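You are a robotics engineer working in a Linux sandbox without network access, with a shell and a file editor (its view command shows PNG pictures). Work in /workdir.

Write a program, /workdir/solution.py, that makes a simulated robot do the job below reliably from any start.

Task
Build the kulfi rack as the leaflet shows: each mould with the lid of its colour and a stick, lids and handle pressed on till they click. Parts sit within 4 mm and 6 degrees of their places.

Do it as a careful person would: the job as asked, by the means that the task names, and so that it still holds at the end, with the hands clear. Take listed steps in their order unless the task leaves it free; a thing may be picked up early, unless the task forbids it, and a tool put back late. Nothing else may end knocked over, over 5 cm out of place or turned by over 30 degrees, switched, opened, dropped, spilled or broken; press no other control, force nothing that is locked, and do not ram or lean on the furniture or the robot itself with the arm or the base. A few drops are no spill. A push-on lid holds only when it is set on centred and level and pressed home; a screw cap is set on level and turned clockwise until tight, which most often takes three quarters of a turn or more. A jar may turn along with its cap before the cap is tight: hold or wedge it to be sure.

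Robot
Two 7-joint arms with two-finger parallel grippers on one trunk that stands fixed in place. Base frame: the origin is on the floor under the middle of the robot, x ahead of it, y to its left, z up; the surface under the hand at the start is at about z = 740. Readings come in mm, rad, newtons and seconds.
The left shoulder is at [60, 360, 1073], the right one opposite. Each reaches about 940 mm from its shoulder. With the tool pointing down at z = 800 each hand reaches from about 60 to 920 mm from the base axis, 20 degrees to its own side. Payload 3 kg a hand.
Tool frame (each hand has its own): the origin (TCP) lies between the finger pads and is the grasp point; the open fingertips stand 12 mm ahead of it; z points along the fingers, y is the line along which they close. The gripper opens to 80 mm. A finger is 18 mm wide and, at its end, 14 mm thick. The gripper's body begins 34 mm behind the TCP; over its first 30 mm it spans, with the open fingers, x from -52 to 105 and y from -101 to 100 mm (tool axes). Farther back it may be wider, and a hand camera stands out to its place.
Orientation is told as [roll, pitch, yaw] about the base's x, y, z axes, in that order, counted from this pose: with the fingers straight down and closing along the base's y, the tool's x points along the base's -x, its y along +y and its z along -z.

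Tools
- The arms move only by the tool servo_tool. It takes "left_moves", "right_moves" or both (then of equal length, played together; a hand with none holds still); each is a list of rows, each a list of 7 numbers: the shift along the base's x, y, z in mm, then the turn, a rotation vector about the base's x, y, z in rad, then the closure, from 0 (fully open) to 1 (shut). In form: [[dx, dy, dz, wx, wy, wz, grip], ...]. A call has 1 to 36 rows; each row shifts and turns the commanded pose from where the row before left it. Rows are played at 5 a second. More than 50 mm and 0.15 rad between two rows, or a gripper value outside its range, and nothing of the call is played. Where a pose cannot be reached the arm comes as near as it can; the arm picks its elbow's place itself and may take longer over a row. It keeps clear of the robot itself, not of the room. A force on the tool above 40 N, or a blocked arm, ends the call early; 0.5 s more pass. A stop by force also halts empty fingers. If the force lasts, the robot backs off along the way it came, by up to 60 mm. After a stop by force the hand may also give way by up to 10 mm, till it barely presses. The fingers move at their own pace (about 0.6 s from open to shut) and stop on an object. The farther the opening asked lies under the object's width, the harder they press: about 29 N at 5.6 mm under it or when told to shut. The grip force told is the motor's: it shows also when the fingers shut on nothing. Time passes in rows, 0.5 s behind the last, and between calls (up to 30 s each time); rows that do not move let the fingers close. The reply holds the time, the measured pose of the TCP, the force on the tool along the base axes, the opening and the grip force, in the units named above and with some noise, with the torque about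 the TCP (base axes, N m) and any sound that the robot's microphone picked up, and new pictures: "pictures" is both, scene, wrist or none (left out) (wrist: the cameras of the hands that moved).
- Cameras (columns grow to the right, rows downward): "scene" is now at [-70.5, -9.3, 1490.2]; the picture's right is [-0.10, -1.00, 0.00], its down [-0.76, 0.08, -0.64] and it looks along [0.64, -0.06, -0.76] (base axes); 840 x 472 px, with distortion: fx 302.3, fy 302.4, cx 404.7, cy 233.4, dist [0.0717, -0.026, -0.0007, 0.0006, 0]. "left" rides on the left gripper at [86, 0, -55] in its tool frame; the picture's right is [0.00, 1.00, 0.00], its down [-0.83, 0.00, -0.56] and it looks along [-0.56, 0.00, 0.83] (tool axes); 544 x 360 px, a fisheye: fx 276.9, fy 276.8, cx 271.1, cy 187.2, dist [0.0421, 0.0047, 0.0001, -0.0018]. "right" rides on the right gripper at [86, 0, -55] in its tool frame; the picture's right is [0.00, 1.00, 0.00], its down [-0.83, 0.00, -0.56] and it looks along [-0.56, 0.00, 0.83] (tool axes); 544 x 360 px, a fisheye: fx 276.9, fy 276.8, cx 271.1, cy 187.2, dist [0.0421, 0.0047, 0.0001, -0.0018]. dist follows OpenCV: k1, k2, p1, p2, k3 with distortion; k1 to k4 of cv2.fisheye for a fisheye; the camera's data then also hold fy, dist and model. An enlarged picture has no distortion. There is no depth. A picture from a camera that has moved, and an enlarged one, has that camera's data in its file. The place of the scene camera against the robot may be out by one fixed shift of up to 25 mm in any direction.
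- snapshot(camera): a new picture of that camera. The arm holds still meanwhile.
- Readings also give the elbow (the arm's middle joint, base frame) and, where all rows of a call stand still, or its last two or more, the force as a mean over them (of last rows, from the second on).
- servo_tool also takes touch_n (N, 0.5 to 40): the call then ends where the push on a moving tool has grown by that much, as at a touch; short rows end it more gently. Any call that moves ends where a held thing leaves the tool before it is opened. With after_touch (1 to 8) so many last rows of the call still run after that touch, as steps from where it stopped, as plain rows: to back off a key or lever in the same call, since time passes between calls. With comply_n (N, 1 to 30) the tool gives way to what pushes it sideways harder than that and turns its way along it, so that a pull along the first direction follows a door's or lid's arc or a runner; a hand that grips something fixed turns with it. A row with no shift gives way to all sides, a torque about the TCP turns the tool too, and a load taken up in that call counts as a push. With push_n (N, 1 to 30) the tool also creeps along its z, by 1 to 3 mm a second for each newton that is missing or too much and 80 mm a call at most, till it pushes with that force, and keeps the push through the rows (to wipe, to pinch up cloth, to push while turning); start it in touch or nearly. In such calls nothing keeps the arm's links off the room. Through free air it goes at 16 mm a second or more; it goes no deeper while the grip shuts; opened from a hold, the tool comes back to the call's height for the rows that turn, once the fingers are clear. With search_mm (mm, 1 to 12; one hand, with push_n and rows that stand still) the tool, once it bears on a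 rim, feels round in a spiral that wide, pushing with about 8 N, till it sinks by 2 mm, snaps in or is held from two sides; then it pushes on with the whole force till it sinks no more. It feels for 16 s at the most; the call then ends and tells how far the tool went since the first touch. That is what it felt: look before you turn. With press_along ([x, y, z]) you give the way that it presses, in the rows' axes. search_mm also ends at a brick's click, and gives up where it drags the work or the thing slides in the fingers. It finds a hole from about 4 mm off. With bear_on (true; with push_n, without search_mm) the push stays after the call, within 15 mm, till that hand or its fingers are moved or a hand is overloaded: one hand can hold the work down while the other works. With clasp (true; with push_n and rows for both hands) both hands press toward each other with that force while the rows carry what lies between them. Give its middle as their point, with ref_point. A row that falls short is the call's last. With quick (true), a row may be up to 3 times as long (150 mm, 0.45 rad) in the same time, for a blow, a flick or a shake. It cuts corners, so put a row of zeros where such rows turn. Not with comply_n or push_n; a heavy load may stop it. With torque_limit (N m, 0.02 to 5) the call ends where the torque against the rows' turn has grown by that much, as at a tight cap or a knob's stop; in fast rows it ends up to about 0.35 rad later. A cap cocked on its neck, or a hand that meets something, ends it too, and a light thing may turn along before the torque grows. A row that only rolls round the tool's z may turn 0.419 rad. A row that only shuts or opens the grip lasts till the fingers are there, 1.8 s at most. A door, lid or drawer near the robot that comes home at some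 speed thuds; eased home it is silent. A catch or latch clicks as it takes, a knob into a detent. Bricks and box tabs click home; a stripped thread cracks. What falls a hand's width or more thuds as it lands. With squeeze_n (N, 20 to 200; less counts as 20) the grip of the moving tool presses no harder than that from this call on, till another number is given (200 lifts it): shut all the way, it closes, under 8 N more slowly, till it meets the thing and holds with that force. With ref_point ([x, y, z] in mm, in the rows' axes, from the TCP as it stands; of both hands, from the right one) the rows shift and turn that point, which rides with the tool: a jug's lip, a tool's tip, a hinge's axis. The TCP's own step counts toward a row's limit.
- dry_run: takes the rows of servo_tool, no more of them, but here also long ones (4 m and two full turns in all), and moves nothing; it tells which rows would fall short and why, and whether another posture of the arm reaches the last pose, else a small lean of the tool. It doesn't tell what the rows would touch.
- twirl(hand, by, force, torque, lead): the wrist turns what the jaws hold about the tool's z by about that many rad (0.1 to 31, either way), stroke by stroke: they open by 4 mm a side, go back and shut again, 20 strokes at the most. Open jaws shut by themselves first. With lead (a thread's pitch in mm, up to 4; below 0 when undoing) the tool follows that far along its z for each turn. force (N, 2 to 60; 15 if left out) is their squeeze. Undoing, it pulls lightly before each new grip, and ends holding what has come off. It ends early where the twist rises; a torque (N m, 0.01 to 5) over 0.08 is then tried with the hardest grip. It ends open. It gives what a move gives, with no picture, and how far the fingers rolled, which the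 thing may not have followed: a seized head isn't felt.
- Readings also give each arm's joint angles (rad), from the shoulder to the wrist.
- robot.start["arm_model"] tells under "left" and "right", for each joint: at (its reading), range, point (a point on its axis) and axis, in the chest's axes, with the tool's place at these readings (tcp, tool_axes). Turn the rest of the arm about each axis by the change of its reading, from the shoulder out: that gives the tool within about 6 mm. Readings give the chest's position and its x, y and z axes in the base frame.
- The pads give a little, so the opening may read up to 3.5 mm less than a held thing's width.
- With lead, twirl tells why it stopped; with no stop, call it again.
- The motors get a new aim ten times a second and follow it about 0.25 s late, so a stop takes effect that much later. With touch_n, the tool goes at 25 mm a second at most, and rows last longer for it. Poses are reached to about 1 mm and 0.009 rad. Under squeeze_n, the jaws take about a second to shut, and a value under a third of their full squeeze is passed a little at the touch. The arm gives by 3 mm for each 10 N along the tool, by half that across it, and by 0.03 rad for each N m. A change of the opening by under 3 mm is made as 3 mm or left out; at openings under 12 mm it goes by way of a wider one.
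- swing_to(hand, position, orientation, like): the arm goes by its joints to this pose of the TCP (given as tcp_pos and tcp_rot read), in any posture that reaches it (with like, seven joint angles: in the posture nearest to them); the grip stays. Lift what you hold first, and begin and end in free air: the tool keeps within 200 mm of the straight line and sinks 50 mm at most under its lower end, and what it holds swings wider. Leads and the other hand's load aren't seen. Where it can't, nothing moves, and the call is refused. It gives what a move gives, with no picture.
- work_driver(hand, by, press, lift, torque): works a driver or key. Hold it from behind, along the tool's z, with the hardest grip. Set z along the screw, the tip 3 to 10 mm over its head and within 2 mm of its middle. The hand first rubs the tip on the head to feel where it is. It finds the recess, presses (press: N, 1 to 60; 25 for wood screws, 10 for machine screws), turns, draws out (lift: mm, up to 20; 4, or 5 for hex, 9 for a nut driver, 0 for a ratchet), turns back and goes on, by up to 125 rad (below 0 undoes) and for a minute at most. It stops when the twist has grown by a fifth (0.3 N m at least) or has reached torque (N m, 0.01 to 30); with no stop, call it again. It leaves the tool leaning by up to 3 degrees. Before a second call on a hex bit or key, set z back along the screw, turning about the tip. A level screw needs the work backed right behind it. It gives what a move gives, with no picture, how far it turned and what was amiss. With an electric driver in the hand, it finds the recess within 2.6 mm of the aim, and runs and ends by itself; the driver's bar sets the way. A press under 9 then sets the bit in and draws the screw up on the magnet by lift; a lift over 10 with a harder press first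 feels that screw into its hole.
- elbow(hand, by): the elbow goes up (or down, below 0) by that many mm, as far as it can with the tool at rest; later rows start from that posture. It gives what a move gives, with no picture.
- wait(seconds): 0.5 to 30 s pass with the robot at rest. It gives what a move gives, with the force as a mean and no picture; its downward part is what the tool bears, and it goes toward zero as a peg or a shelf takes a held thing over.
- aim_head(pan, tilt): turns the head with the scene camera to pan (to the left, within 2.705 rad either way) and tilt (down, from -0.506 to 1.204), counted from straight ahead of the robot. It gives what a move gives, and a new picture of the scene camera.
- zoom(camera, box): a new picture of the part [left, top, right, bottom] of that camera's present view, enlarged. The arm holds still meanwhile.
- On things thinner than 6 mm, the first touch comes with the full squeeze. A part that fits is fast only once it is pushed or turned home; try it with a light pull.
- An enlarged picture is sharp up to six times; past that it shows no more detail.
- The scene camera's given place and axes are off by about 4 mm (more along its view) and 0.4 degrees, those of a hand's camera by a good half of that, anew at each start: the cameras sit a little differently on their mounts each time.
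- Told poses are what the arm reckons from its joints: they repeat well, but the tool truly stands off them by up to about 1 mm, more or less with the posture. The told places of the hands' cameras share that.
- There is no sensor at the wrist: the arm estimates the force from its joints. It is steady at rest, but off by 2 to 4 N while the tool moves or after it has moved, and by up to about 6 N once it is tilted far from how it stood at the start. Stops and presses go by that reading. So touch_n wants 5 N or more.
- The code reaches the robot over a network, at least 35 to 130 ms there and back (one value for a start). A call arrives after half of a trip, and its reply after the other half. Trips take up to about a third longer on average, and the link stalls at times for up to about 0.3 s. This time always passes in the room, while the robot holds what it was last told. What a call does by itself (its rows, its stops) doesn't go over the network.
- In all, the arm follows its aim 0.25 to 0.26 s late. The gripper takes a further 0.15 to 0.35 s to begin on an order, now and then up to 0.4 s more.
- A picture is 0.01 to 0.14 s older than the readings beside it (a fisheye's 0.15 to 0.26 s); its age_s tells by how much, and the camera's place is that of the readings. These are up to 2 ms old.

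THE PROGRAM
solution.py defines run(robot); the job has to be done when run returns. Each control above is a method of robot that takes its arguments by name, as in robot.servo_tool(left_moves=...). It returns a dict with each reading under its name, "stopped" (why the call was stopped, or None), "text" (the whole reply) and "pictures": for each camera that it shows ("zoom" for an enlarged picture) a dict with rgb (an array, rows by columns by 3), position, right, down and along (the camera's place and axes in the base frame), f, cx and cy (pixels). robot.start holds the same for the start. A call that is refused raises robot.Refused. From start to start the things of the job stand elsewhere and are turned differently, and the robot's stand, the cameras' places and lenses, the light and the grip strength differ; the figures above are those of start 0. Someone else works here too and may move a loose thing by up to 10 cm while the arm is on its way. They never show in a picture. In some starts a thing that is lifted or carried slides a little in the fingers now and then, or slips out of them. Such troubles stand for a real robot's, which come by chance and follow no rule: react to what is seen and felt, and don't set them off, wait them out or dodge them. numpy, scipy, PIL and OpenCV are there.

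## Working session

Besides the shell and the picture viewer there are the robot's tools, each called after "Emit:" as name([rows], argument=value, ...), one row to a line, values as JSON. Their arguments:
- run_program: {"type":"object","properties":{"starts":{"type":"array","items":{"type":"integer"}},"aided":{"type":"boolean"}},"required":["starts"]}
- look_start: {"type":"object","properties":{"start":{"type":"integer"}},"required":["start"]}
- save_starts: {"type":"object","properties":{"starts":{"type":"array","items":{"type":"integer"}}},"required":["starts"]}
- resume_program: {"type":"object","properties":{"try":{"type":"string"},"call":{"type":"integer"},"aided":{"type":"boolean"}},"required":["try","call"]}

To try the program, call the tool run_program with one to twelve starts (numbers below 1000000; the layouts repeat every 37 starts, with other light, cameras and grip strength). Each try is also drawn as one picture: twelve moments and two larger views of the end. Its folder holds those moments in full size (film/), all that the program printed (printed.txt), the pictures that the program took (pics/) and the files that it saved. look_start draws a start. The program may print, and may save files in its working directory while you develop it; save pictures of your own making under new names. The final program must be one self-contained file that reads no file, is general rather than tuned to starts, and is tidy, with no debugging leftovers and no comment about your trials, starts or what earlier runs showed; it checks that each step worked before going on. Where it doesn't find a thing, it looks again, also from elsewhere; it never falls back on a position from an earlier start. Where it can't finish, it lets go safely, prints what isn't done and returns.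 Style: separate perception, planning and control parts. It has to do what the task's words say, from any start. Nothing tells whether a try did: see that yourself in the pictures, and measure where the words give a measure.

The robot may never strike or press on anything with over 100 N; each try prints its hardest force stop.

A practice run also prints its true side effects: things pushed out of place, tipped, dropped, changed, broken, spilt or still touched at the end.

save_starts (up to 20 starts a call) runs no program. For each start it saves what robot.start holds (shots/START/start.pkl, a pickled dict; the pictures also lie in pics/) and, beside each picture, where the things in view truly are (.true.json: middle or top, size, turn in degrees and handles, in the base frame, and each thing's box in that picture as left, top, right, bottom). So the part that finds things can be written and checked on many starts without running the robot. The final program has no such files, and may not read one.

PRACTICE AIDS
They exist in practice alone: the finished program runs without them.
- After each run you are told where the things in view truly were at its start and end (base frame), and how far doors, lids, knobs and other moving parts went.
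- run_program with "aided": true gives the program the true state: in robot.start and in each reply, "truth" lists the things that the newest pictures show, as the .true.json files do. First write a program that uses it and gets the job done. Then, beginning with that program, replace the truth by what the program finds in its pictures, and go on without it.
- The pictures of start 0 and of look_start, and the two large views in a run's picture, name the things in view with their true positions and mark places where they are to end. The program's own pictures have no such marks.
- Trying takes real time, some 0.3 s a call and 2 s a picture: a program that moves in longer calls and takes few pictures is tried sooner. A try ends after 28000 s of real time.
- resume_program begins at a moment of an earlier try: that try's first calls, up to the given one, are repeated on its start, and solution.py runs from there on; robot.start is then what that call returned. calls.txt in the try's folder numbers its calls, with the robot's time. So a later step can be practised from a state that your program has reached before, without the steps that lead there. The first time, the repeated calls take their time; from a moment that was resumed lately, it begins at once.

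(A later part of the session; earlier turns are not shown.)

```bash
cd /workdir; cat src/d_plan.py
```

```text
# ======================================================================================
# Planning: what an arm can reach, and where it may go
# ======================================================================================

SIDES = {"left": 1, "right": -1}
FINGERS_DOWN = np.diag([-1.0, 1, -1, 1])
UPPER_ARM, FOREARM, WRIST_OFFSET, WRIST_TO_TCP = 326.6, 392.8, 88.0, 207.0
FOREARM_KINK = 12 * DEG
HAND_CAMERA = (86, 0, -55)
SWEEP = 65      # length of the straight way by which a hand comes to a part and leaves it


def shoulder_of(side):
    return np.array([60.0, 360.0 * SIDES[side], 1073.0])


def excess(*terms):
    """The sum of the squares of those terms that are above zero."""
    return (np.maximum(terms, 0) ** 2).sum(0)


def posture(side, tools):
    """Rough posture of an arm, elbow up: flange, wrist, elbow and the wrist's three angles."""
    shoulder, axis, across = shoulder_of(side), tools[..., :3, 2], tools[..., :3, 0]
    flange = tools[..., :3, 3] - WRIST_TO_TCP * axis
    inward = shoulder + 150 * UP - flange
    back = unit(inward - dot(inward, axis)[..., None] * axis)
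    wrist = flange + WRIST_OFFSET * back
    span, along = np.linalg.norm(wrist - shoulder, axis=-1, keepdims=True), unit(wrist - shoulder)
    ahead = np.clip((span ** 2 + UPPER_ARM ** 2 - FOREARM ** 2) / (2 * span), -300, UPPER_ARM)
    normal = unit(np.cross(UP, along))
    elbow = shoulder + ahead * along + np.sqrt(UPPER_ARM ** 2 - ahead ** 2) * np.cross(along, normal)
    line = unit(wrist - elbow)
    forearm = np.cos(FOREARM_KINK) * line + np.sin(FOREARM_KINK) * np.cross(normal, line)
    twist = np.arccos(np.clip(dot(np.cross(axis, back), normal), -1, 1))
    bend = np.arctan2(-dot(forearm, back), dot(forearm, axis))
    roll = np.arctan2(-dot(np.cross(back, across), axis), dot(back, across))
    return flange, wrist, elbow, (twist, bend, wrap(roll + 45 * DEG * SIDES[side]))


def heading(side, tools):
    """The tool's turn about the vertical, counted so that the wrist needs no full turn."""
    offset = tools[..., :3, 3] - shoulder_of(side)
    near = np.arctan2(offset[..., 1], offset[..., 0]) - 45 * DEG * SIDES[side]
    near += posture(side, tools)[3][2]
    turn = np.arctan2(-tools[..., 1, 0] - tools[..., 0, 1], tools[..., 1, 1] - tools[..., 0, 0])
    return near + wrap(turn - near)


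def strain(side, tools):
    """How awkward tool poses are for an arm; infinite where they are out of reach."""
    _, wrist, _, angles = posture(side, tools)
    twist, bend, roll = np.array(angles) / DEG
    axis, offset = tools[..., :3, 2], wrist - shoulder_of(side)
    span, outward = np.linalg.norm(offset, axis=-1), unit(offset * (1, 1, 0))
    tilt = np.arccos(np.clip(-axis[..., 2], -1, 1)) / DEG
    cost = excess((span - 650) / 22, (320 - dot(offset, outward)) / 30, (twist - 90) / 25,
                  -bend / 10, (abs(roll) - 125) / 20, abs(roll) / 170, tilt / 35,
                  abs(dot(axis, np.cross(UP, outward))) / 0.45, -dot(axis, outward) / 0.4,
                  (100 - SIDES[side] * tools[..., 1, 3]) / 170)
    within = (span > 230) & (span < UPPER_ARM + FOREARM - 1) & (tilt < 95)
    return np.where(within & (twist < 150) & (bend > -25) & (abs(roll) < 158), cost, np.inf)


def between(side, start, goal, shares):
    """Poses on the way from start to goal: straight, but not too close by the shoulder."""
    ends = []
    for pose in (start, goal):
        turn = heading(side, pose)
        tilt = Rotation.from_matrix((upright(0, 0, 0, -turn) @ pose @ FINGERS_DOWN)[:3, :3])
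        ends.append(np.r_[pose[:3, 3] - shoulder_of(side), turn, tilt.as_rotvec()])
    rows = ends[0] + np.asarray(shares)[:, None] * (ends[1] - ends[0])
    least = np.interp(shares, (0, 1), [min(np.hypot(*end[:2]), 380) for end in ends])
    rows[:, :2] *= np.maximum(least / np.hypot(*rows[:, :2].T), 1)[:, None]
    poses = np.tile(np.eye(4), (len(rows), 1, 1))
    turns = Rotation.from_rotvec(rows[:, 3:4] * UP) * Rotation.from_rotvec(rows[:, 4:])
    poses[:, :3, :3], poses[:, :3, 3] = turns.as_matrix(), rows[:, :3] + shoulder_of(side)
    return poses @ FINGERS_DOWN


def in_steps(side, start, goal, length, turn, gently=False):
    """The way from start to goal in steps of at most this length and this turn."""
    fine = np.linspace(0, 1, 41)
    poses = between(side, start, goal, fine)
    lengths = np.linalg.norm(np.diff(poses[:, :3, 3], axis=0), axis=1)
    turns = Rotation.from_matrix(poses[1:, :3, :3] @ poses[:-1, :3, :3].transpose(0, 2, 1))
    efforts = np.r_[0, np.cumsum(np.maximum(lengths / length, turns.magnitude() / turn))]
    shares = np.linspace(0, 1, int(efforts[-1] * (np.pi / 2 if gently else 1)) + 2)[1:]
    if gently:
        shares = (1 - np.cos(np.pi * shares)) / 2
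    return list(between(side, start, goal, np.interp(shares * efforts[-1], efforts, fine)))


def table_gaps(tool, opening):
    """Height over the table of the lowest corner of the fingers, and of the rest of the hand."""
    return [(carry(tool, boxes.mean(1))[:, 2]
             - (boxes[:, 1] - boxes[:, 0]) / 2 @ abs(tool[2, :3])).min() - TABLE
            for boxes in (finger_boxes(opening), HAND_BODY)]


class Obstacles:
    """The things that a hand has to keep clear of, as a cloud of small balls."""

    def __init__(self, things):
        self.balls = np.vstack([thing.balls() for thing in things] + [[0, 0, 0, 0]])
        self.tree = cKDTree(self.balls[:, :3])
        self.unsure = any(thing.lost for thing in things)

    def hand_gaps(self, tool, opening, way=None):
        """Least distance of the fingers and of the hand's body, also as they leave by a way."""
        balls = self.balls[self.tree.query_ball_point(carry(tool, (0, 0, -110)), 260)]
        if way is not None:
            ahead = balls[(balls[:, :3] - tool[:3, 3]) @ way > 20]
            balls = np.vstack([balls] + [ahead - np.r_[gone * way, 0] for gone in (18, 40, SWEEP)])
        local = inside_frame(tool, balls[:, :3])
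        close = (abs(local - (28, 0, -140)) < (105, 125, 175)).all(1)
        return [np.min(box_distance(boxes, local[close]) - balls[close, 3], initial=40)
                for boxes in (finger_boxes(opening), HAND_BODY)]

    def arm_gap(self, side, tool):
        flange, wrist, elbow, _ = posture(side, tool)
        hinge = 75 * unit(np.cross(tool[:3, 2], wrist - flange))
        spine = np.vstack([flange, wrist + hinge, wrist - hinge, np.linspace(wrist, elbow, 8)])
        return min(self.tree.query(spine)[0].min(), spine[:, 2].min() - TABLE) - 56

    def crowding(self, side, tool, opening, way):
        """How tight it is for a hand that comes and leaves by this way; infinite if too tight."""
        fingers, body = self.hand_gaps(tool, opening, way)
        low, arm = table_gaps(tool, opening)[1], self.arm_gap(side, tool)
        if fingers < 1 or body < 2.5 or low < 8 or arm < 0:
            return np.inf
        return excess((14 - fingers) / 4.5, (16 - body) / 4.5, (45 - low) / 18, (55 - arm) / 12)

    def let_pass(self, side, tool, opening, load):
        """Whether the hand may travel here. The load is a thing posed in the tool's frame."""
        lowest, headroom = table_gaps(tool, opening)[0], 95
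        if load is not None:
            balls = replace(load, pose=tool @ load.pose).balls()
            lowest, headroom = min(lowest, balls[:, 2].min() - TABLE), 50
            if np.min(self.tree.query(balls[:, :3])[0] - balls[:, 3]) < 16:
                return False
        return (lowest > (150 if self.unsure else headroom)
                and min(self.hand_gaps(tool, opening)) > 14 and self.arm_gap(side, tool) > 17)


def plan_route(side, start, goal, obstacles, opening, load=None):
    """Corner poses of the lowest clear way: straight up, across and straight down."""
    for level in np.arange(min(start[2, 3], goal[2, 3]), 1200, 15):
        rise, fall = [raised(pose, max(level - pose[2, 3], 0)) for pose in (start, goal)]
        way = [rise, *in_steps(side, rise, fall, 15, 0.12)]
        if all(obstacles.let_pass(side, tool, opening, load) for tool in way):
            break
    return [rise, fall, goal]


def by_cost(plan):
    return plan.cost


def best_first(candidates, work_out):
    """Yields plans by rising cost. Each candidate begins with a cost that its plan can't beat."""
    ready = []
    for candidate in sorted(candidates, key=lambda candidate: candidate[0]):
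        if candidate[0] == np.inf:
            break
        while ready and ready[0].cost <= candidate[0]:
            yield ready.pop(0)
        plan = work_out(*candidate)
        if plan is not None and plan.cost < np.inf:
            ready = sorted([*ready, plan], key=by_cost)
    yield from ready


@dataclass
class Lookout:
    cost: float
    side: str
    tool: np.ndarray


def plan_lookouts(point, sides, obstacles, blockers, eyes, opening, load):
    """Poses from which a hand's camera sees a point from another side than these eyes did.

    The sides are the arms that may go, each with a cost of its own.
    """
    def work_out(cost, side, tool):
        sight_line = np.linspace(carry(tool, HAND_CAMERA), point + 25 * UP, 100)
        if any(thing.contains(sight_line).any() for thing in blockers):
            cost += 40
        if obstacles.let_pass(side, tool, opening, load):
            return Lookout(cost + obstacles.crowding(side, tool, opening, UP), side, tool)
        return None

    used = np.array([np.arctan2(eye[1] - point[1], eye[0] - point[0]) for eye in eyes])
    stands = [(back / 25 + (height - 235) / 20,
               upright(*point[:2], TABLE + height, yaw) @ FINGERS_DOWN @ make_pose((back, 0, 0)))
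              for yaw in np.arange(0, 360, 20) * DEG if all(abs(wrap(yaw + np.pi - used)) > 50 * DEG)
              for back, height in itertools.product((40, 115, 190), (235, 310))]
    return best_first([(cost + sides[side] + strain(side, tool), side, tool)
                       for side in sides for cost, tool in stands], work_out)


# ======================================================================================
# Planning: how a part is taken and set down
# ======================================================================================

@dataclass(eq=False)
class Grip:
    """A way to hold a part: the tool's pose and the line that the pads press on, in its frame."""
    pose: np.ndarray
    line: np.ndarray
    width: float        # between the closed fingers
    opening: float      # between the fingers as they come and leave
    slants: bool        # whether they may come and leave along their length

    def bite(self, pose):
        """How much of the line lies well inside the pads if the tool has this pose."""
        x, _, z = inside_frame(pose, self.line).T
        return np.clip(np.minimum(9 - abs(x), 10 - abs(z - 2)) / 4, 0, 1).sum()


def grips_on(shape, frame, line, width, opening, pitches, rolls=(0,), shallow=0, slants=False):
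    """The grips about a frame that leave the hand's body clear of the part itself.

    Slanting fingers stop short of the frame's origin by up to the shallow length.
    """
    line = np.linspace(*line, int(np.linalg.norm(np.subtract(*line))) + 1)
    grips = []
    for pitch, roll in itertools.product(np.radians(pitches), np.radians(rolls)):
        pose = (frame @ make_pose(turn=(roll, 0, 0)) @ make_pose(turn=(0, pitch, 0))
                @ FINGERS_DOWN @ make_pose((0, 0, -shallow * abs(np.sin(pitch)))))
        gaps = box_distance(HAND_BODY, inside_frame(pose, shape.balls[:, :3])) - shape.balls[:, 3]
        if gaps.min() > 3:
            grips.append(Grip(pose, line, width, opening, slants))
    return grips


def grips_on_axis(shape, height, low, high, width, opening, steepest=91, shallow=0):
    return grips_on(shape, upright(0, 0, height), [(0, 0, low), (0, 0, high)], width, opening,
                    np.arange(-steepest, steepest + 1, 7), shallow=shallow)


def spins(step):
    return np.array([upright(0, 0, 0, turn * DEG) for turn in np.arange(0, 360, step)])


@dataclass(eq=False)
class Kind:
    """How a kind of part is taken and put in."""
    shape: Shape
    grips: list
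    spins: np.ndarray       # the turns that leave the part as it is
    rests: list             # the stances in which it may be put aside
    depth: float            # by which it goes into its seat
    hover: float            # height over its seat from which both are looked at
    slack: float = 3.0      # by which it may stand high before it is pressed
    snaps: bool = False


BAR = [(-40, 0, BAR_HEIGHT), (40, 0, BAR_HEIGHT)]
SOCKET = [(PIN_PLACES[1], 0, 1), (PIN_PLACES[1], 0, 21)]

POSTS = Kind(POST, grips_on_axis(POST, 40, 17, 47, 18, 36), spins(7.5),
             [POST_STANDING, POST_LYING], depth=16, hover=45)
DECKS = Kind(DECK, grips_on(DECK, upright(0, 0, 4, np.pi / 2), [(0, 0, 0), (0, 0, 5)], 14.3, 30,
                            np.arange(-35, 36, 3.5), slants=True),
             spins(180), [DECK_FLAT], depth=18, hover=50)
MOULDS = Kind(MOULD, grips_on_axis(MOULD, 74, 60, 85, 41, 62, shallow=8), spins(7.5),
              [MOULD_STANDING, MOULD_LYING], depth=53, hover=85)
LIDS = Kind(LID, grips_on_axis(LID, 6, 0, 12, 47, 64, steepest=175), spins(7.5),
            [LID_FLAT, LID_ON_EDGE], depth=8, hover=50, slack=4, snaps=True)
STICKS = Kind(STICK, grips_on_axis(STICK, 117, 0, 125, 4.9, 22),
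              np.vstack([spins(7.5), spins(7.5) @ make_pose((0, 0, 125), (np.pi, 0, 0))]),
              [STICK_LYING], depth=91, hover=125)
HANDLES = Kind(
    HANDLE,
    grips_on(HANDLE, upright(0, 0, BAR_HEIGHT), BAR, 15.3, 36, (-14, -7, 0, 7, 14), (-24, 24))
    + grips_on(HANDLE, upright(0, 0, BAR_HEIGHT), BAR, 15.3, 30, (-14, 0, 14),
               (-90, -82, -68, -54, -40, 40, 54, 68, 82, 90))
    + [grip for turn in (-np.pi / 2, np.pi / 2) for grip in grips_on(
        HANDLE, upright(PIN_PLACES[1], 0, 12, turn), SOCKET, 17.6, 34, (-105, -90, -75, 75, 90, 105))],
    spins(180), [HANDLE_STANDING, HANDLE_LYING], depth=14, hover=45, slack=7, snaps=True)
KINDS = {kind.shape: kind for kind in (POSTS, DECKS, MOULDS, LIDS, STICKS, HANDLES)}


@dataclass
class Reach:
    """A tool pose at a part, the way by which the open hand leaves, and the part's spin."""
    cost: float
    tool: np.ndarray
    way: np.ndarray
    spin: np.ndarray


def way_in(thing, reach):
    """The pose from which a hand closes in on a part, and the one from which it looks first."""
    level = reach.tool[2, 3]
    clear = max(thing.points[:, 2].max() - level, 0) + 22 if reach.way is UP else SWEEP
    entry = shifted(reach.tool, clear * reach.way)
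    return entry, raised(entry, max(level + 45 + 0.45 * span_of(thing) - entry[2, 3], 0))


def spun_tools(side, kind, pose, tool_in_part):
    """The tool's poses for all spins of a part at this pose, and their strain, also lifted."""
    tools = pose @ kind.spins @ tool_in_part
    costs = np.maximum(strain(side, tools), strain(side, raised(tools, 90)))
    if kind.shape.round:
        costs[abs(tools[:, 2, 1]) > 0.08] = np.inf
    sight = unit(tools[:, :3, :3] @ HAND_CAMERA + 40 * UP)
    return costs + excess((0.5 - sight[:, 2]) / 0.17), tools


def reach_for(side, grip, obstacles, cost, tool, spin):
    """The reach at this tool pose, by the less crowded of the ways that are open to it."""
    along = -tool[:3, 2]
    ways = [along] if abs(tool[2, 1]) > 0.45 else [UP, along][:1 + grip.slants]
    return min((Reach(cost + obstacles.crowding(side, tool, grip.opening, way) + 3 * (way is not UP),
                      tool, way, spin) for way in ways), key=by_cost)


def plan_picks(side, kind, grip, pose, obstacles):
    """The reaches that take a part with this grip, the fingers clear of what it rests on."""
    def work_out(cost, tool, spin):
        rise = unit(UP - tool[2, 1] * tool[:3, 1])
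        lack = (0.5 if grip.width < 20 else 1.5) - table_gaps(tool, grip.opening)[0]
        for height in max(lack, 0) / max(rise[2], 0.3) + np.arange(0, 9, 2):
            lifted = shifted(tool, height * rise)
            if obstacles.hand_gaps(lifted, grip.opening)[0] > 2:
                break
        bite = grip.bite(np.linalg.inv(pose @ spin) @ lifted)
        if bite < 0.6:
            return None
        return reach_for(side, grip, obstacles, cost + excess((7 - bite) / 1.7), lifted, spin)

    return best_first(zip(*spun_tools(side, kind, pose, grip.pose), kind.spins), work_out)


def plan_placings(side, kind, grip, hold, start, goal, obstacles):
    """The reaches that bring a part, held so, to its goal from this pose of the tool."""
    def work_out(cost, tool, spin):
        on_the_way = between(side, raised(start, 80), raised(tool, 60), (0.25, 0.5, 0.75))
        cost += min(strain(side, on_the_way).max(), 60) / 3
        return reach_for(side, grip, obstacles, cost, tool, spin)

    costs, tools = spun_tools(side, kind, goal, np.linalg.inv(hold))
    costs += abs(heading(side, tools) - heading(side, start))
    return best_first(zip(costs, tools, kind.spins), work_out)


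@dataclass
class Transfer:
    """A way to take a thing and bring it to a goal: its seat, or a place to put it aside."""
    cost: float
    thing: Thing
    goal: np.ndarray
    side: str
    grip: Grip
    pick: Reach
    place: Reach
    aside: bool

    @property
    def hold(self):
        return np.linalg.inv(self.pick.tool) @ self.thing.pose @ self.pick.spin


def plan_transfers(kind, thing, goal, obstacles, failures, onward=0.0):
    """The transfers of a thing to a goal, the best first. Grips that failed before cost more.

    A goal that is only a rest has the cost of going onward from it.
    """
    def least_strain(side, grip):
        cost = spun_tools(side, kind, thing.pose, grip.pose)[0].min()
        return cost if cost == np.inf else cost + spun_tools(side, kind, goal, grip.pose)[0].min()

    def work_out(_, side, grip):
        pick = next(plan_picks(side, kind, grip, thing.pose, obstacles), None)
        if pick is None:
            return None
        plan = Transfer(onward + 8 * failures[thing, side, grip], thing, goal, side, grip, pick,
                        place=None, aside=onward > 0)
        plan.place = next(plan_placings(side, kind, grip, plan.hold, plan.pick.tool, goal,
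                                        obstacles), None)
        return plan.place and replace(plan, cost=plan.cost + plan.pick.cost + plan.place.cost)

    return best_first([(onward + least_strain(side, grip), side, grip)
                       for side in SIDES for grip in kind.grips], work_out)


def free_places(world, thing, turned, goal, obstacles):
    """A few poses, turned as given, in which a thing has room on the table near its goal."""
    places = spread(np.arange(-450, 451, 18), np.arange(-450, 451, 18), [0]) + goal[:3, 3] * (1, 1, 0)
    places = places[world.overhang(places) < 0]
    outline = carry(turned, thing.shape.balls[:, :3])
    points = places[:, None] + outline[::max(1, len(outline) // 40)]
    room = obstacles.tree.query(points)[0].min(1)
    merit = np.minimum(room, 90) - 0.1 * np.linalg.norm((places - goal[:3, 3])[:, :2], axis=1)
    merit[(room < 16) | (world.overhang(points).max(1) > 15)] = -np.inf
    for _ in range(4):
        best = merit.argmax()
        if merit[best] > -np.inf:
            yield shifted(turned, places[best])
        merit[np.linalg.norm(places - places[best], axis=1) < 110] = -np.inf


def rest_poses(world, kind, thing, goal, obstacles):
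    """Free places on the table, and for the deck its stand, drawn back from the handle."""
    for stance in kind.rests:
        for yaw in yaw_of(goal) + np.arange(0, stance.turn or 0.1, 30 * DEG):
            turned = upright(0, 0, 0, yaw) @ stance.rest
            yield from free_places(world, thing, turned, goal, obstacles)
    for tray in world.things:
        if kind is DECKS and tray.shape is TRAY:
            yield from (tray.pose @ upright(x, -19, DECK_STAND[2]) for x in (-25, 0, 25))


def plan_rests(world, kind, thing, goal, obstacles):
    """Poses in which to put a thing aside, each with the cost of going on to the goal from it."""
    rests = []
    for pose in rest_poses(world, kind, thing, goal, obstacles):
        onward = plan_transfers(kind, replace(thing, pose=pose), goal, obstacles, Counter())
        rests += [(plan.cost + 15, pose) for plan in itertools.islice(onward, 1)]
    return sorted(rests, key=lambda rest: rest[0])[:24]
```

```bash
cd /workdir; cat src/e_control.py src/f_watch.py
```

```text
# ======================================================================================
# Control
# ======================================================================================

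ROWS_PER_CALL = 36
FULL_OPENING = 80.0
EASY_JOINTS = [0.0, -0.2, 0.0, 2.3, 0.0, 1.0, 0.0]


class Setback(Exception):
    """Something did not go as planned; the step can be tried again."""


class Slip(Setback):
    """The held part has left the fingers."""


def call(robot, control, **arguments):
    try:
        return getattr(robot, control)(**arguments)
    except robot.Refused as why:
        raise Setback(f"{control} was refused: {why}") from why


def row_between(start, goal, closure):
    turn = Rotation.from_matrix(goal[:3, :3] @ start[:3, :3].T).as_rotvec()
    return [float(value) for value in (*(goal[:3, 3] - start[:3, 3]), *turn, closure)]


def zoom_box(view, points, margin, square):
    """The part of the view's picture that lies round these points."""
    size = np.array(view.rgb.shape[1::-1])
    pixels = np.clip(view.project(points), 0, size)
    pad = margin * view.scale(points)[:, None]
    low, high = (pixels - pad).min(0), (pixels + pad).max(0)
    half = np.clip((high - low).max() if square else high - low, 90, size) / 2
    centre = np.clip((low + high) / 2, half, size - half)
    return [int(round(value)) for value in (*(centre - half), *(centre + half))]


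class Head:
    """The scene camera. The shift mends its told place."""

    def __init__(self, robot):
        self.robot, self.shift = robot, np.zeros(3)
        self.picture = robot.start["pictures"]["scene"]

    def view(self, picture):
        view = View(picture)
        view.pose = shifted(view.told, self.shift)
        return view

    def turn(self, by):
        pan, tilt = self.robot.start["head pan, tilt"]
        self.picture = call(self.robot, "aim_head", pan=pan + by, tilt=tilt)["pictures"]["scene"]
        return self.view(self.picture)

    def look(self, points):
        box = zoom_box(self.view(self.picture), points, 0, square=False)
        return self.view(call(self.robot, "zoom", camera="scene", box=box)["pictures"]["zoom"])


class Arm:
    """One arm with its gripper and its camera.

    The aim is the commanded pose. The hold is the pose of the held part in the tool's frame.
    Among the parts, the hand has a way out: a direction, and a pose up to which to follow it.
    """

    def __init__(self, robot, side):
        self.robot, self.side = robot, side
        self.part = self.grip = self.hold = self.way_out = None
        self.read(robot.start)
        self.aim, self.opening, self.snapped = self.pose, FULL_OPENING, False
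        self.picture = robot.start["pictures"][side]
        self.mount = np.linalg.inv(self.pose) @ View(self.picture).told
        self.correction = np.eye(4)

    @property
    def load(self):
        return self.part and replace(self.part, pose=self.hold)

    @property
    def carried(self):
        return self.part and replace(self.part, pose=self.pose @ self.hold)

    @property
    def twisted(self):
        return abs(self.joints[2]) > 75 * DEG or abs(self.joints[4]) > 120 * DEG

    def read(self, reply):
        turn = Rotation.from_euler("xyz", reply[self.side + "_tcp_rot"]).as_rotvec()
        self.pose = make_pose(reply[self.side + "_tcp_pos"], turn) @ FINGERS_DOWN
        self.gap = reply[self.side + "_finger_gap"]
        self.joints = reply[self.side + "_joint angles"]

    def rows(self, poses):
        closure = 1 - self.opening / FULL_OPENING
        rows = [row_between(a, b, closure) for a, b in zip([self.aim, *poses], poses)]
        return {self.side + "_moves": rows}

    def legs(self, corners, length, turn, gently=False):
        return [pose for start, goal in zip([self.aim, *corners], corners)
                for pose in in_steps(self.side, start, goal, length, turn, gently)]

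    def play(self, poses, **options):
        """Commands these poses one after the other; tells why it stopped early, if it did."""
        for first in range(0, len(poses), ROWS_PER_CALL):
            chunk = poses[first:first + ROWS_PER_CALL]
            reply = call(self.robot, "servo_tool", **self.rows(chunk), **options)
            self.read(reply)
            stopped = reply["stopped"]
            self.aim = self.pose if stopped or "push_n" in options else chunk[-1]
            self.snapped |= any(line.startswith("heard") and "snap" in line
                                for line in reply["text"].splitlines())
            self.check_grip(stopped or "")
            if stopped:
                return stopped
        return None

    def check_grip(self, stopped):
        if self.part and (self.gap < 0.8 * self.grip.width - 1 or "left the tool" in stopped):
            self.part.lost_at = self.carried.middle
            name, self.part, self.opening = self.part.name, None, self.grip.opening
            raise Slip(f"the {name} slipped out of the fingers")

    def move(self, *corners, step):
        """Moves through free air; gives how far the arm then is from its aim."""
        stopped = self.play(self.legs(corners, step, step / 320, gently=True) + [corners[-1]])
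        if stopped:
            raise Setback(f"the {self.side} arm was stopped: {stopped}")
        miss = np.linalg.norm(self.pose[:3, 3] - self.aim[:3, 3])
        self.aim, = between(self.side, self.aim, self.pose, [1.0 if miss > 1.5 else 0.3])
        return miss

    def go_to(self, goal, within=1.0):
        """Moves straight to a pose and corrects what is left, sideways above all."""
        for _ in range(3):
            self.move(goal, step=20)
            miss = self.pose[:3, 3] - goal[:3, 3]
            if np.linalg.norm(miss * (1, 1, 0.4)) < within:
                return
        if np.linalg.norm(miss) > 3:
            raise Setback(f"the {self.side} arm falls short of its goal")

    def ahead_of(self, pose, way=UP):
        """How far the tool stands from a pose, counted along a way."""
        return (self.pose[:3, 3] - pose[:3, 3]) @ way

    def close_in(self, goal, touch, step, way=UP):
        """Goes against a way till it is level with the goal or bears with that force."""
        length = (self.aim[:3, 3] - goal[:3, 3]) @ way
        depths = np.linspace(0, length, int(max(length, 0) / step) + 2)[1:]
        return self.play([shifted(self.aim, -depth * way) for depth in depths], touch_n=touch)

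    def feel_for_hole(self, push):
        """Feels round in a spiral till the held part sinks."""
        self.play([self.aim] * 3, push_n=push, search_mm=4, press_along=[0, 0, -1])

    def withdraw(self):
        """Leaves by the way out."""
        if self.way_out:
            way, end = self.way_out
            self.move(shifted(self.aim, max(-self.ahead_of(end, way), 0) * way), step=13)
            self.way_out = None

    def set_fingers(self, opening):
        self.opening = opening
        self.play([self.aim] * 3)

    def grasp(self, thing, grip, spin):
        """Shuts the fingers on a thing, which draws it to the middle between them."""
        self.set_fingers(0)
        if abs(self.gap - grip.width) > min(4, grip.width / 2):
            gap = self.gap
            self.set_fingers(grip.opening)
            raise Setback(f"the fingers closed to {gap:.0f} mm, not on the {thing.name}")
        self.part, self.grip, self.hold = thing, grip, np.linalg.inv(self.pose) @ thing.pose
        self.hold[1, 3] -= min(carry(self.hold @ spin, grip.line), key=np.linalg.norm)[1]
        thing.carrier = None

    def let_go(self, pose):
        """Opens the fingers; the part is expected to come to rest at this pose."""
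        self.part.pose, self.part = pose, None
        self.set_fingers(self.grip.opening)

    def swing(self, position):
        """Swings to a place, fingers down, and into an easy posture."""
        self.read(call(self.robot, "swing_to", hand=self.side, position=position,
                       orientation=[0, 0, 0], like=EASY_JOINTS))
        self.aim = self.pose

    def reaches(self, corners):
        """Whether the arm can follow a way, as far as a dry run tells."""
        length = 80
        while len(poses := self.legs(corners, length, length / 250)) > ROWS_PER_CALL:
            length *= 1.2
        return "short" not in call(self.robot, "dry_run", **self.rows(poses))["text"]

    def view(self, picture):
        return View(picture, self.correction, [Fingers(self.pose, self.gap)])

    def outlook(self):
        """The camera as it stands now, with no new picture."""
        view = self.view(self.picture)
        view.pose = self.pose @ self.mount @ self.correction
        return view

    def look(self, points=None, margin=8):
        """An enlarged picture of these points, or the whole picture."""
        if points is None:
            return self.view(call(self.robot, "snapshot", camera=self.side)["pictures"][self.side])
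        box = zoom_box(self.outlook(), points, margin, square=True)
        return self.view(call(self.robot, "zoom", camera=self.side, box=box)["pictures"]["zoom"])


def parking(side):
    return make_pose((250, 560 * SIDES[side], 1160)) @ FINGERS_DOWN


class Crew:
    """Both arms. One works at a time, while the other waits out of its way."""

    def __init__(self, robot, world):
        self.world = world
        self.arms = {side: Arm(robot, side) for side in SIDES}
        self.arm = self.arms["left"]

    def obstacles(self, thing=None):
        return Obstacles(self.world.others(thing, self.arm.part))

    def route(self, start, goal, load=None, thing=None):
        """The corners of a clear way for the working arm, with a thing as its load or without."""
        return plan_route(self.arm.side, start, goal, self.obstacles(thing),
                          max(self.arm.opening, self.arm.gap), load or self.arm.load)

    def travel(self, goal):
        arm = self.arm
        arm.withdraw()
        if arm.move(*self.route(arm.aim, goal), step=28 if arm.part else 42) > 8:
            raise Setback(f"the {arm.side} arm falls short of its goal")

    def can_travel(self, goal, *beyond):
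        return self.arm.reaches([*self.route(self.arm.aim, goal), *beyond])

    def rise(self):
        """Lifts the working hand above all things."""
        self.arm.withdraw()
        self.arm.move(raised(self.arm.aim, max(1130 - self.arm.aim[2, 3], 0)), step=42)

    def untwist(self):
        self.rise()
        self.arm.swing([470, 260 * SIDES[self.arm.side], 1130])

    def park(self):
        """Takes the working arm out of the way."""
        arm, goal = self.arm, parking(self.arm.side)
        if np.linalg.norm(arm.pose[:3, 3] - goal[:3, 3]) > 20:
            arm.withdraw()
            if arm.twisted or not self.can_travel(goal):
                self.untwist()
            self.travel(goal)

    def clear_view(self):
        """Parks both arms, high over things that are not known yet."""
        for arm in self.arms.values():
            self.arm = arm
            self.rise()
            self.park()

    def take(self, side):
        """Makes the arm of this side the working one."""
        if side != self.arm.side:
            self.park()
            self.arm = self.arms[side]
        if self.arm.twisted and not self.arm.part:
            self.untwist()
        return self.arm


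# ======================================================================================
# Keeping track of the things
# ======================================================================================

FOUND = 0.35        # the least quality of a fit that counts as seeing a thing
LIKELY = 0.2        # the least quality that is worth a closer look


class Observer:
    """Keeps the world up to date by taking the cameras to the things."""

    def __init__(self, robot, crew):
        self.robot, self.crew, self.world = robot, crew, crew.world
        self.head = Head(robot)
        self.searches = Counter()

    def blockers(self, thing=None):
        """What may hide some of this thing."""
        arm = self.crew.arm
        standing = self.world.blockers(thing, arm.part, *(self.world.riders(thing) if thing else ()))
        return standing + [arm.carried] * (arm.part not in (None, thing))

    # ------------------------------------------------------------ the first overview

    def survey(self):
        self.crew.clear_view()
        if not any(self.sketch(self.head.turn(by)) for by in (0, 0.35, -0.35)):
            raise Setback("the deck, the base or the leaflet is not to be seen")
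        self.world.mark_out()
        deck, = self.world.all_of(DECK)
        sides = sorted(SIDES, key=lambda side: np.linalg.norm(deck.middle - shoulder_of(side)))
        for side in sides[::-1]:
            self.calibrate(side, deck)
        self.review([thing for thing in self.world.things if thing.is_loose and thing is not deck])

    def sketch(self, whole):
        """Fills the world from the scene camera; tells whether it shows the main things."""
        world, deck = self.world, Thing("deck", DECK, ON_TABLE)
        world.things.clear()
        fits = find(whole, deck, STANCES[DECK][0], (550, 50), 600, height=25)
        if not fits:
            return False
        deck.pose = facing_away(fits[0].pose)
        views = self.table_views(deck.pose)
        fit = measure(views[1:2], deck, ray_freedom(deck, views[1]))
        error = TABLE + DECK_STAND[2] - fit.pose[2, 3]
        self.head.shift += error * UP
        whole, *views = [self.head.view(view.picture) for view in (whole, *views)]
        tray = upright(*fit.pose[:2, 3], TABLE, yaw_of(fit.pose))
        world.add("tray", TRAY, tray)
        world.add("deck", DECK, tray @ make_pose(DECK_STAND))
        world.add("handle", HANDLE, tray @ make_pose(HANDLE_STAND))

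        base = world.add("base", BASE, tray @ make_pose((0, 160, 0)))
        self.discover(base, views[1:2], 200)
        base.pose = facing_away(base.pose)
        leaflet = world.add("leaflet", LEAFLET, base.pose @ make_pose((-50, 130, 0)))
        self.discover(leaflet, [whole], 220)
        world.add("prop", LEAFLET_PROP, leaflet.pose)
        depth = wall_distance(views[2], leaflet.pose)
        world.add("wall", WALL, leaflet.pose @ make_pose((0, depth, 0)))

        holder = world.add("holder", HOLDER, base.pose)
        for name, shape, stands in (("post", POST, POST_STANDS), ("stick", STICK, STICK_STANDS)):
            for stand in stands:
                world.add(name, shape, holder.pose @ make_pose(stand), carrier=holder)
        self.discover(holder, views, 560)
        for (name, shape), colour in itertools.product((("mould", MOULD), ("lid", LID)),
                                                       MOULD_PLACES):
            self.discover(world.add(f"{colour} {name}", shape, base.pose, colour), views, 600)
        return fit.quality > FOUND and not base.lost and not leaflet.lost

    def table_views(self, tray):
        """Enlarged pictures of the table left of, behind and right of the tray."""
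        return [self.head.look(carry(tray, spread(along, (-130, 480), (-10, 120))))
                for along in ((-520, -40), (-260, 260), (40, 520))]

    def discover(self, thing, views, radius):
        """Looks for a thing, standing as it does at the start, within a radius of its pose."""
        whole, others = self.world.assembly(thing), self.blockers(thing)
        fits = best_of(fit for view in views for fit in find(
            view, whole, STANCES[thing.shape][0], thing.pose[:3, 3], radius, others))
        if fits and fits[0].quality > LIKELY:
            self.world.move(thing, fits[0].pose)
        else:
            thing.lost_at = thing.middle

    def calibrate(self, side, deck):
        """Looks at the deck from several sides, to learn how a hand's camera sits.

        This also tells how far off the scene camera has seen everything.
        """
        arm, eyes, sightings = self.crew.take(side), [], []
        while len(sightings) < 4 and self.look_out(deck.middle, eyes, side):
            view = arm.look(deck.points, 20)
            eyes.append(view.eye)
            guess = replace(deck, pose=sightings[-1][1]) if sightings else deck
            reach = 8 if sightings else 28
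            freedom = Freedom(guess.pose, (reach, reach, 6 * bool(sightings), 0, 0, 0.02),
                              (40, 40, 8, 0.01, 0.02, 0.1))
            fit = measure([view], guess, freedom, self.blockers(deck))
            if fit.quality > 0.5:
                sightings.append((view, fit.pose))
        if len(sightings) > 1:
            arm.correction, pose = calibrate(sightings, deck.pose[2, 3])
            shift = pose[:3, 3] - deck.pose[:3, 3]
            self.head.shift += shift
            self.world.shift(shift)
            deck.pose = pose

    # ------------------------------------------------------------ looking closely

    def look_out(self, point, eyes=(), side=None):
        """Takes a hand to where its camera sees a point, from another side than these eyes."""
        arm = self.crew.arm
        if side or arm.part:
            sides = {side or arm.side: 0}
        else:
            sides = {other: 5 * (other != arm.side) for other in SIDES}
        blockers = [thing for thing in self.world.blockers(arm.part)
                    if np.linalg.norm(thing.middle - point) > 15]
        lookouts = plan_lookouts(point, sides, self.crew.obstacles(), blockers, eyes, FULL_OPENING,
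                                 arm.load)
        for lookout in itertools.islice(lookouts, 12):
            arm = self.crew.take(lookout.side)
            if self.crew.can_travel(lookout.tool):
                arm.withdraw()
                arm.opening = arm.opening if arm.part else FULL_OPENING
                self.crew.travel(lookout.tool)
                return True
        return False

    def in_sight(self, thing):
        view = self.crew.arm.outlook()
        return (np.linalg.norm(thing.middle - view.eye) < 380
                and view.shows(view.project(thing.points), 12).all()
                and hidden_share(view, thing, self.blockers(thing)) < 0.15)

    def sight(self, thing, reach, view=None, focus=None):
        """Measures a thing that should be within reach of its pose, or notes that it is missing."""
        whole = self.world.assembly(thing)
        view = view or self.crew.arm.look(whole.points, reach + 2)
        fit = measure([view], whole, standing_freedom(whole, reach, focus), self.blockers(thing))
        if fit.quality < FOUND:
            thing.miss()
            raise Setback(f"the {thing.name} is not where it was")
        self.world.move(thing, fit.pose)

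    def review(self, things):
        """Measures these things one by one, always the nearest next."""
        things = [thing for thing in things if not thing.lost]
        while things:
            tool = self.crew.arm.pose[:3, 3]
            things.sort(key=lambda it: (not self.in_sight(it), np.linalg.norm(it.middle - tool)))
            thing = things.pop(0)
            if self.in_sight(thing) or self.look_out(thing.middle):
                with contextlib.suppress(Setback):
                    self.sight(thing, 13)

    def measure_hold(self, views):
        """Measures how the held part sits between the fingers."""
        arm, others = self.crew.arm, self.blockers(self.crew.arm.part)
        fit = measure(views, arm.carried, held_freedom(arm.pose, 1), others)
        if fit.quality < 0.5:
            wider = measure(views, arm.carried, held_freedom(arm.pose, 3), others)
            fit = wider if wider.quality > fit.quality + 0.08 else fit
        if fit.quality < FOUND:
            raise Setback(f"the {arm.part.name} does not show between the fingers")
        arm.hold = np.linalg.inv(arm.pose) @ fit.pose

    def look_at_hold(self):
        """Measures the hold by as much of the held part as the camera shows."""
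        arm = self.crew.arm
        points, view = arm.carried.points, arm.outlook()
        near = np.linalg.norm(points - arm.pose[:3, 3], axis=1) < 50
        self.measure_hold([arm.look(points[near | view.shows(view.project(points), 20)])])

    def line_up(self, bearers, spots):
        """Measures the held part and the things that are to bear it in the same pictures."""
        arm, views = self.crew.arm, []
        for bearer, spot in zip(bearers, spots):
            held, below = arm.carried.points, bearer.points
            views.append(arm.look(np.vstack([
                held[np.linalg.norm((held - spot)[:, :2], axis=1) < 60],
                below[np.linalg.norm(below - spot, axis=1) < 45]])))
        self.measure_hold(views)
        for bearer, spot, view in zip(bearers, spots, views):
            if view.shows(view.project(spot)):
                self.sight(bearer, 8, view, spot)

    def check_rack(self):
        """Makes sure that the rack has not been moved, by the part of it that shows best."""
        view, parts = self.crew.arm.outlook(), self.world.riders(*self.world.all_of(BASE))
        hidden = [hidden_share(view, part, self.blockers(part)) for part in parts]
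        if min(hidden) < 0.3:
            self.sight(parts[np.argmin(hidden)], 8)

    def sees_in_place(self, thing):
        """Whether the hand's camera shows a thing at its pose."""
        view = self.crew.arm.look(thing.points)
        fit = measure([view], thing, seated_freedom(thing), self.blockers(thing))
        return fit.quality > FOUND and thing.is_at(fit.pose)

    # ------------------------------------------------------------ searching

    def find_missing(self):
        """Searches for the missing things, and then checks what they may have knocked against."""
        while missing := [thing for thing in self.world.things
                          if thing.lost_at is not None and self.searches[thing] < 2]:
            thing = min(missing, key=lambda it: it.carrier is not None)
            self.searches[thing] += 1
            places = [thing.middle, thing.lost_at]
            if self.locate(thing):
                del self.searches[thing]
                if np.linalg.norm(thing.middle - places[0]) > 10:
                    self.review(self.world.loose_near([*places, thing.middle], thing,
                                                      self.crew.arm.part))

    def locate(self, thing):
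        """Searches for a thing till two views from different sides agree on it."""
        call(self.robot, "wait", seconds=2)
        whole = self.world.assembly(thing)
        for view, centre, radius in self.search_views(thing.lost_at):
            guesses = guess(view, whole, STANCES[thing.shape], centre, radius, self.blockers(thing))
            for fit in guesses[:2]:
                if fit.quality > LIKELY and (fit := self.inspect(thing, fit)).quality > FOUND:
                    if not thing.is_at(fit.pose):
                        thing.carrier = None
                    self.world.move(thing, fit.pose)
                    return True
        return False

    def search_views(self, place):
        """Yields views with the circle to search in each: at the place first, then everywhere."""
        eyes, place = [], np.r_[place[:2], TABLE + 20]
        while len(eyes) < 3 and self.look_out(place, eyes):
            view = self.crew.arm.look()
            eyes.append(view.eye)
            yield view, place, 150 + 40 * len(eyes)
        if not self.crew.arm.part:
            self.crew.park()
            for view in self.table_views(self.world.all_of(TRAY)[0].pose):
                yield view, place, 700
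        for centre in self.world.grid(place, 170):
            if self.look_out(centre):
                yield self.crew.arm.look(), centre, 190

    def inspect(self, thing, fit):
        """Checks a guess by close views from two sides."""
        whole, views = replace(self.world.assembly(thing), pose=fit.pose), []
        while len(views) < 2 and self.look_out(whole.middle, [view.eye for view in views]):
            views.append(self.crew.arm.look(whole.points, 25))
            if len(views) == 1:
                fit = measure(views, whole, resting_freedom(whole, 16), self.blockers(thing))
                whole = replace(whole, pose=fit.pose)
                if fit.quality < LIKELY:
                    return fit
        return confirm(views, whole, self.blockers(thing)) if views else Fit(fit.pose)
```

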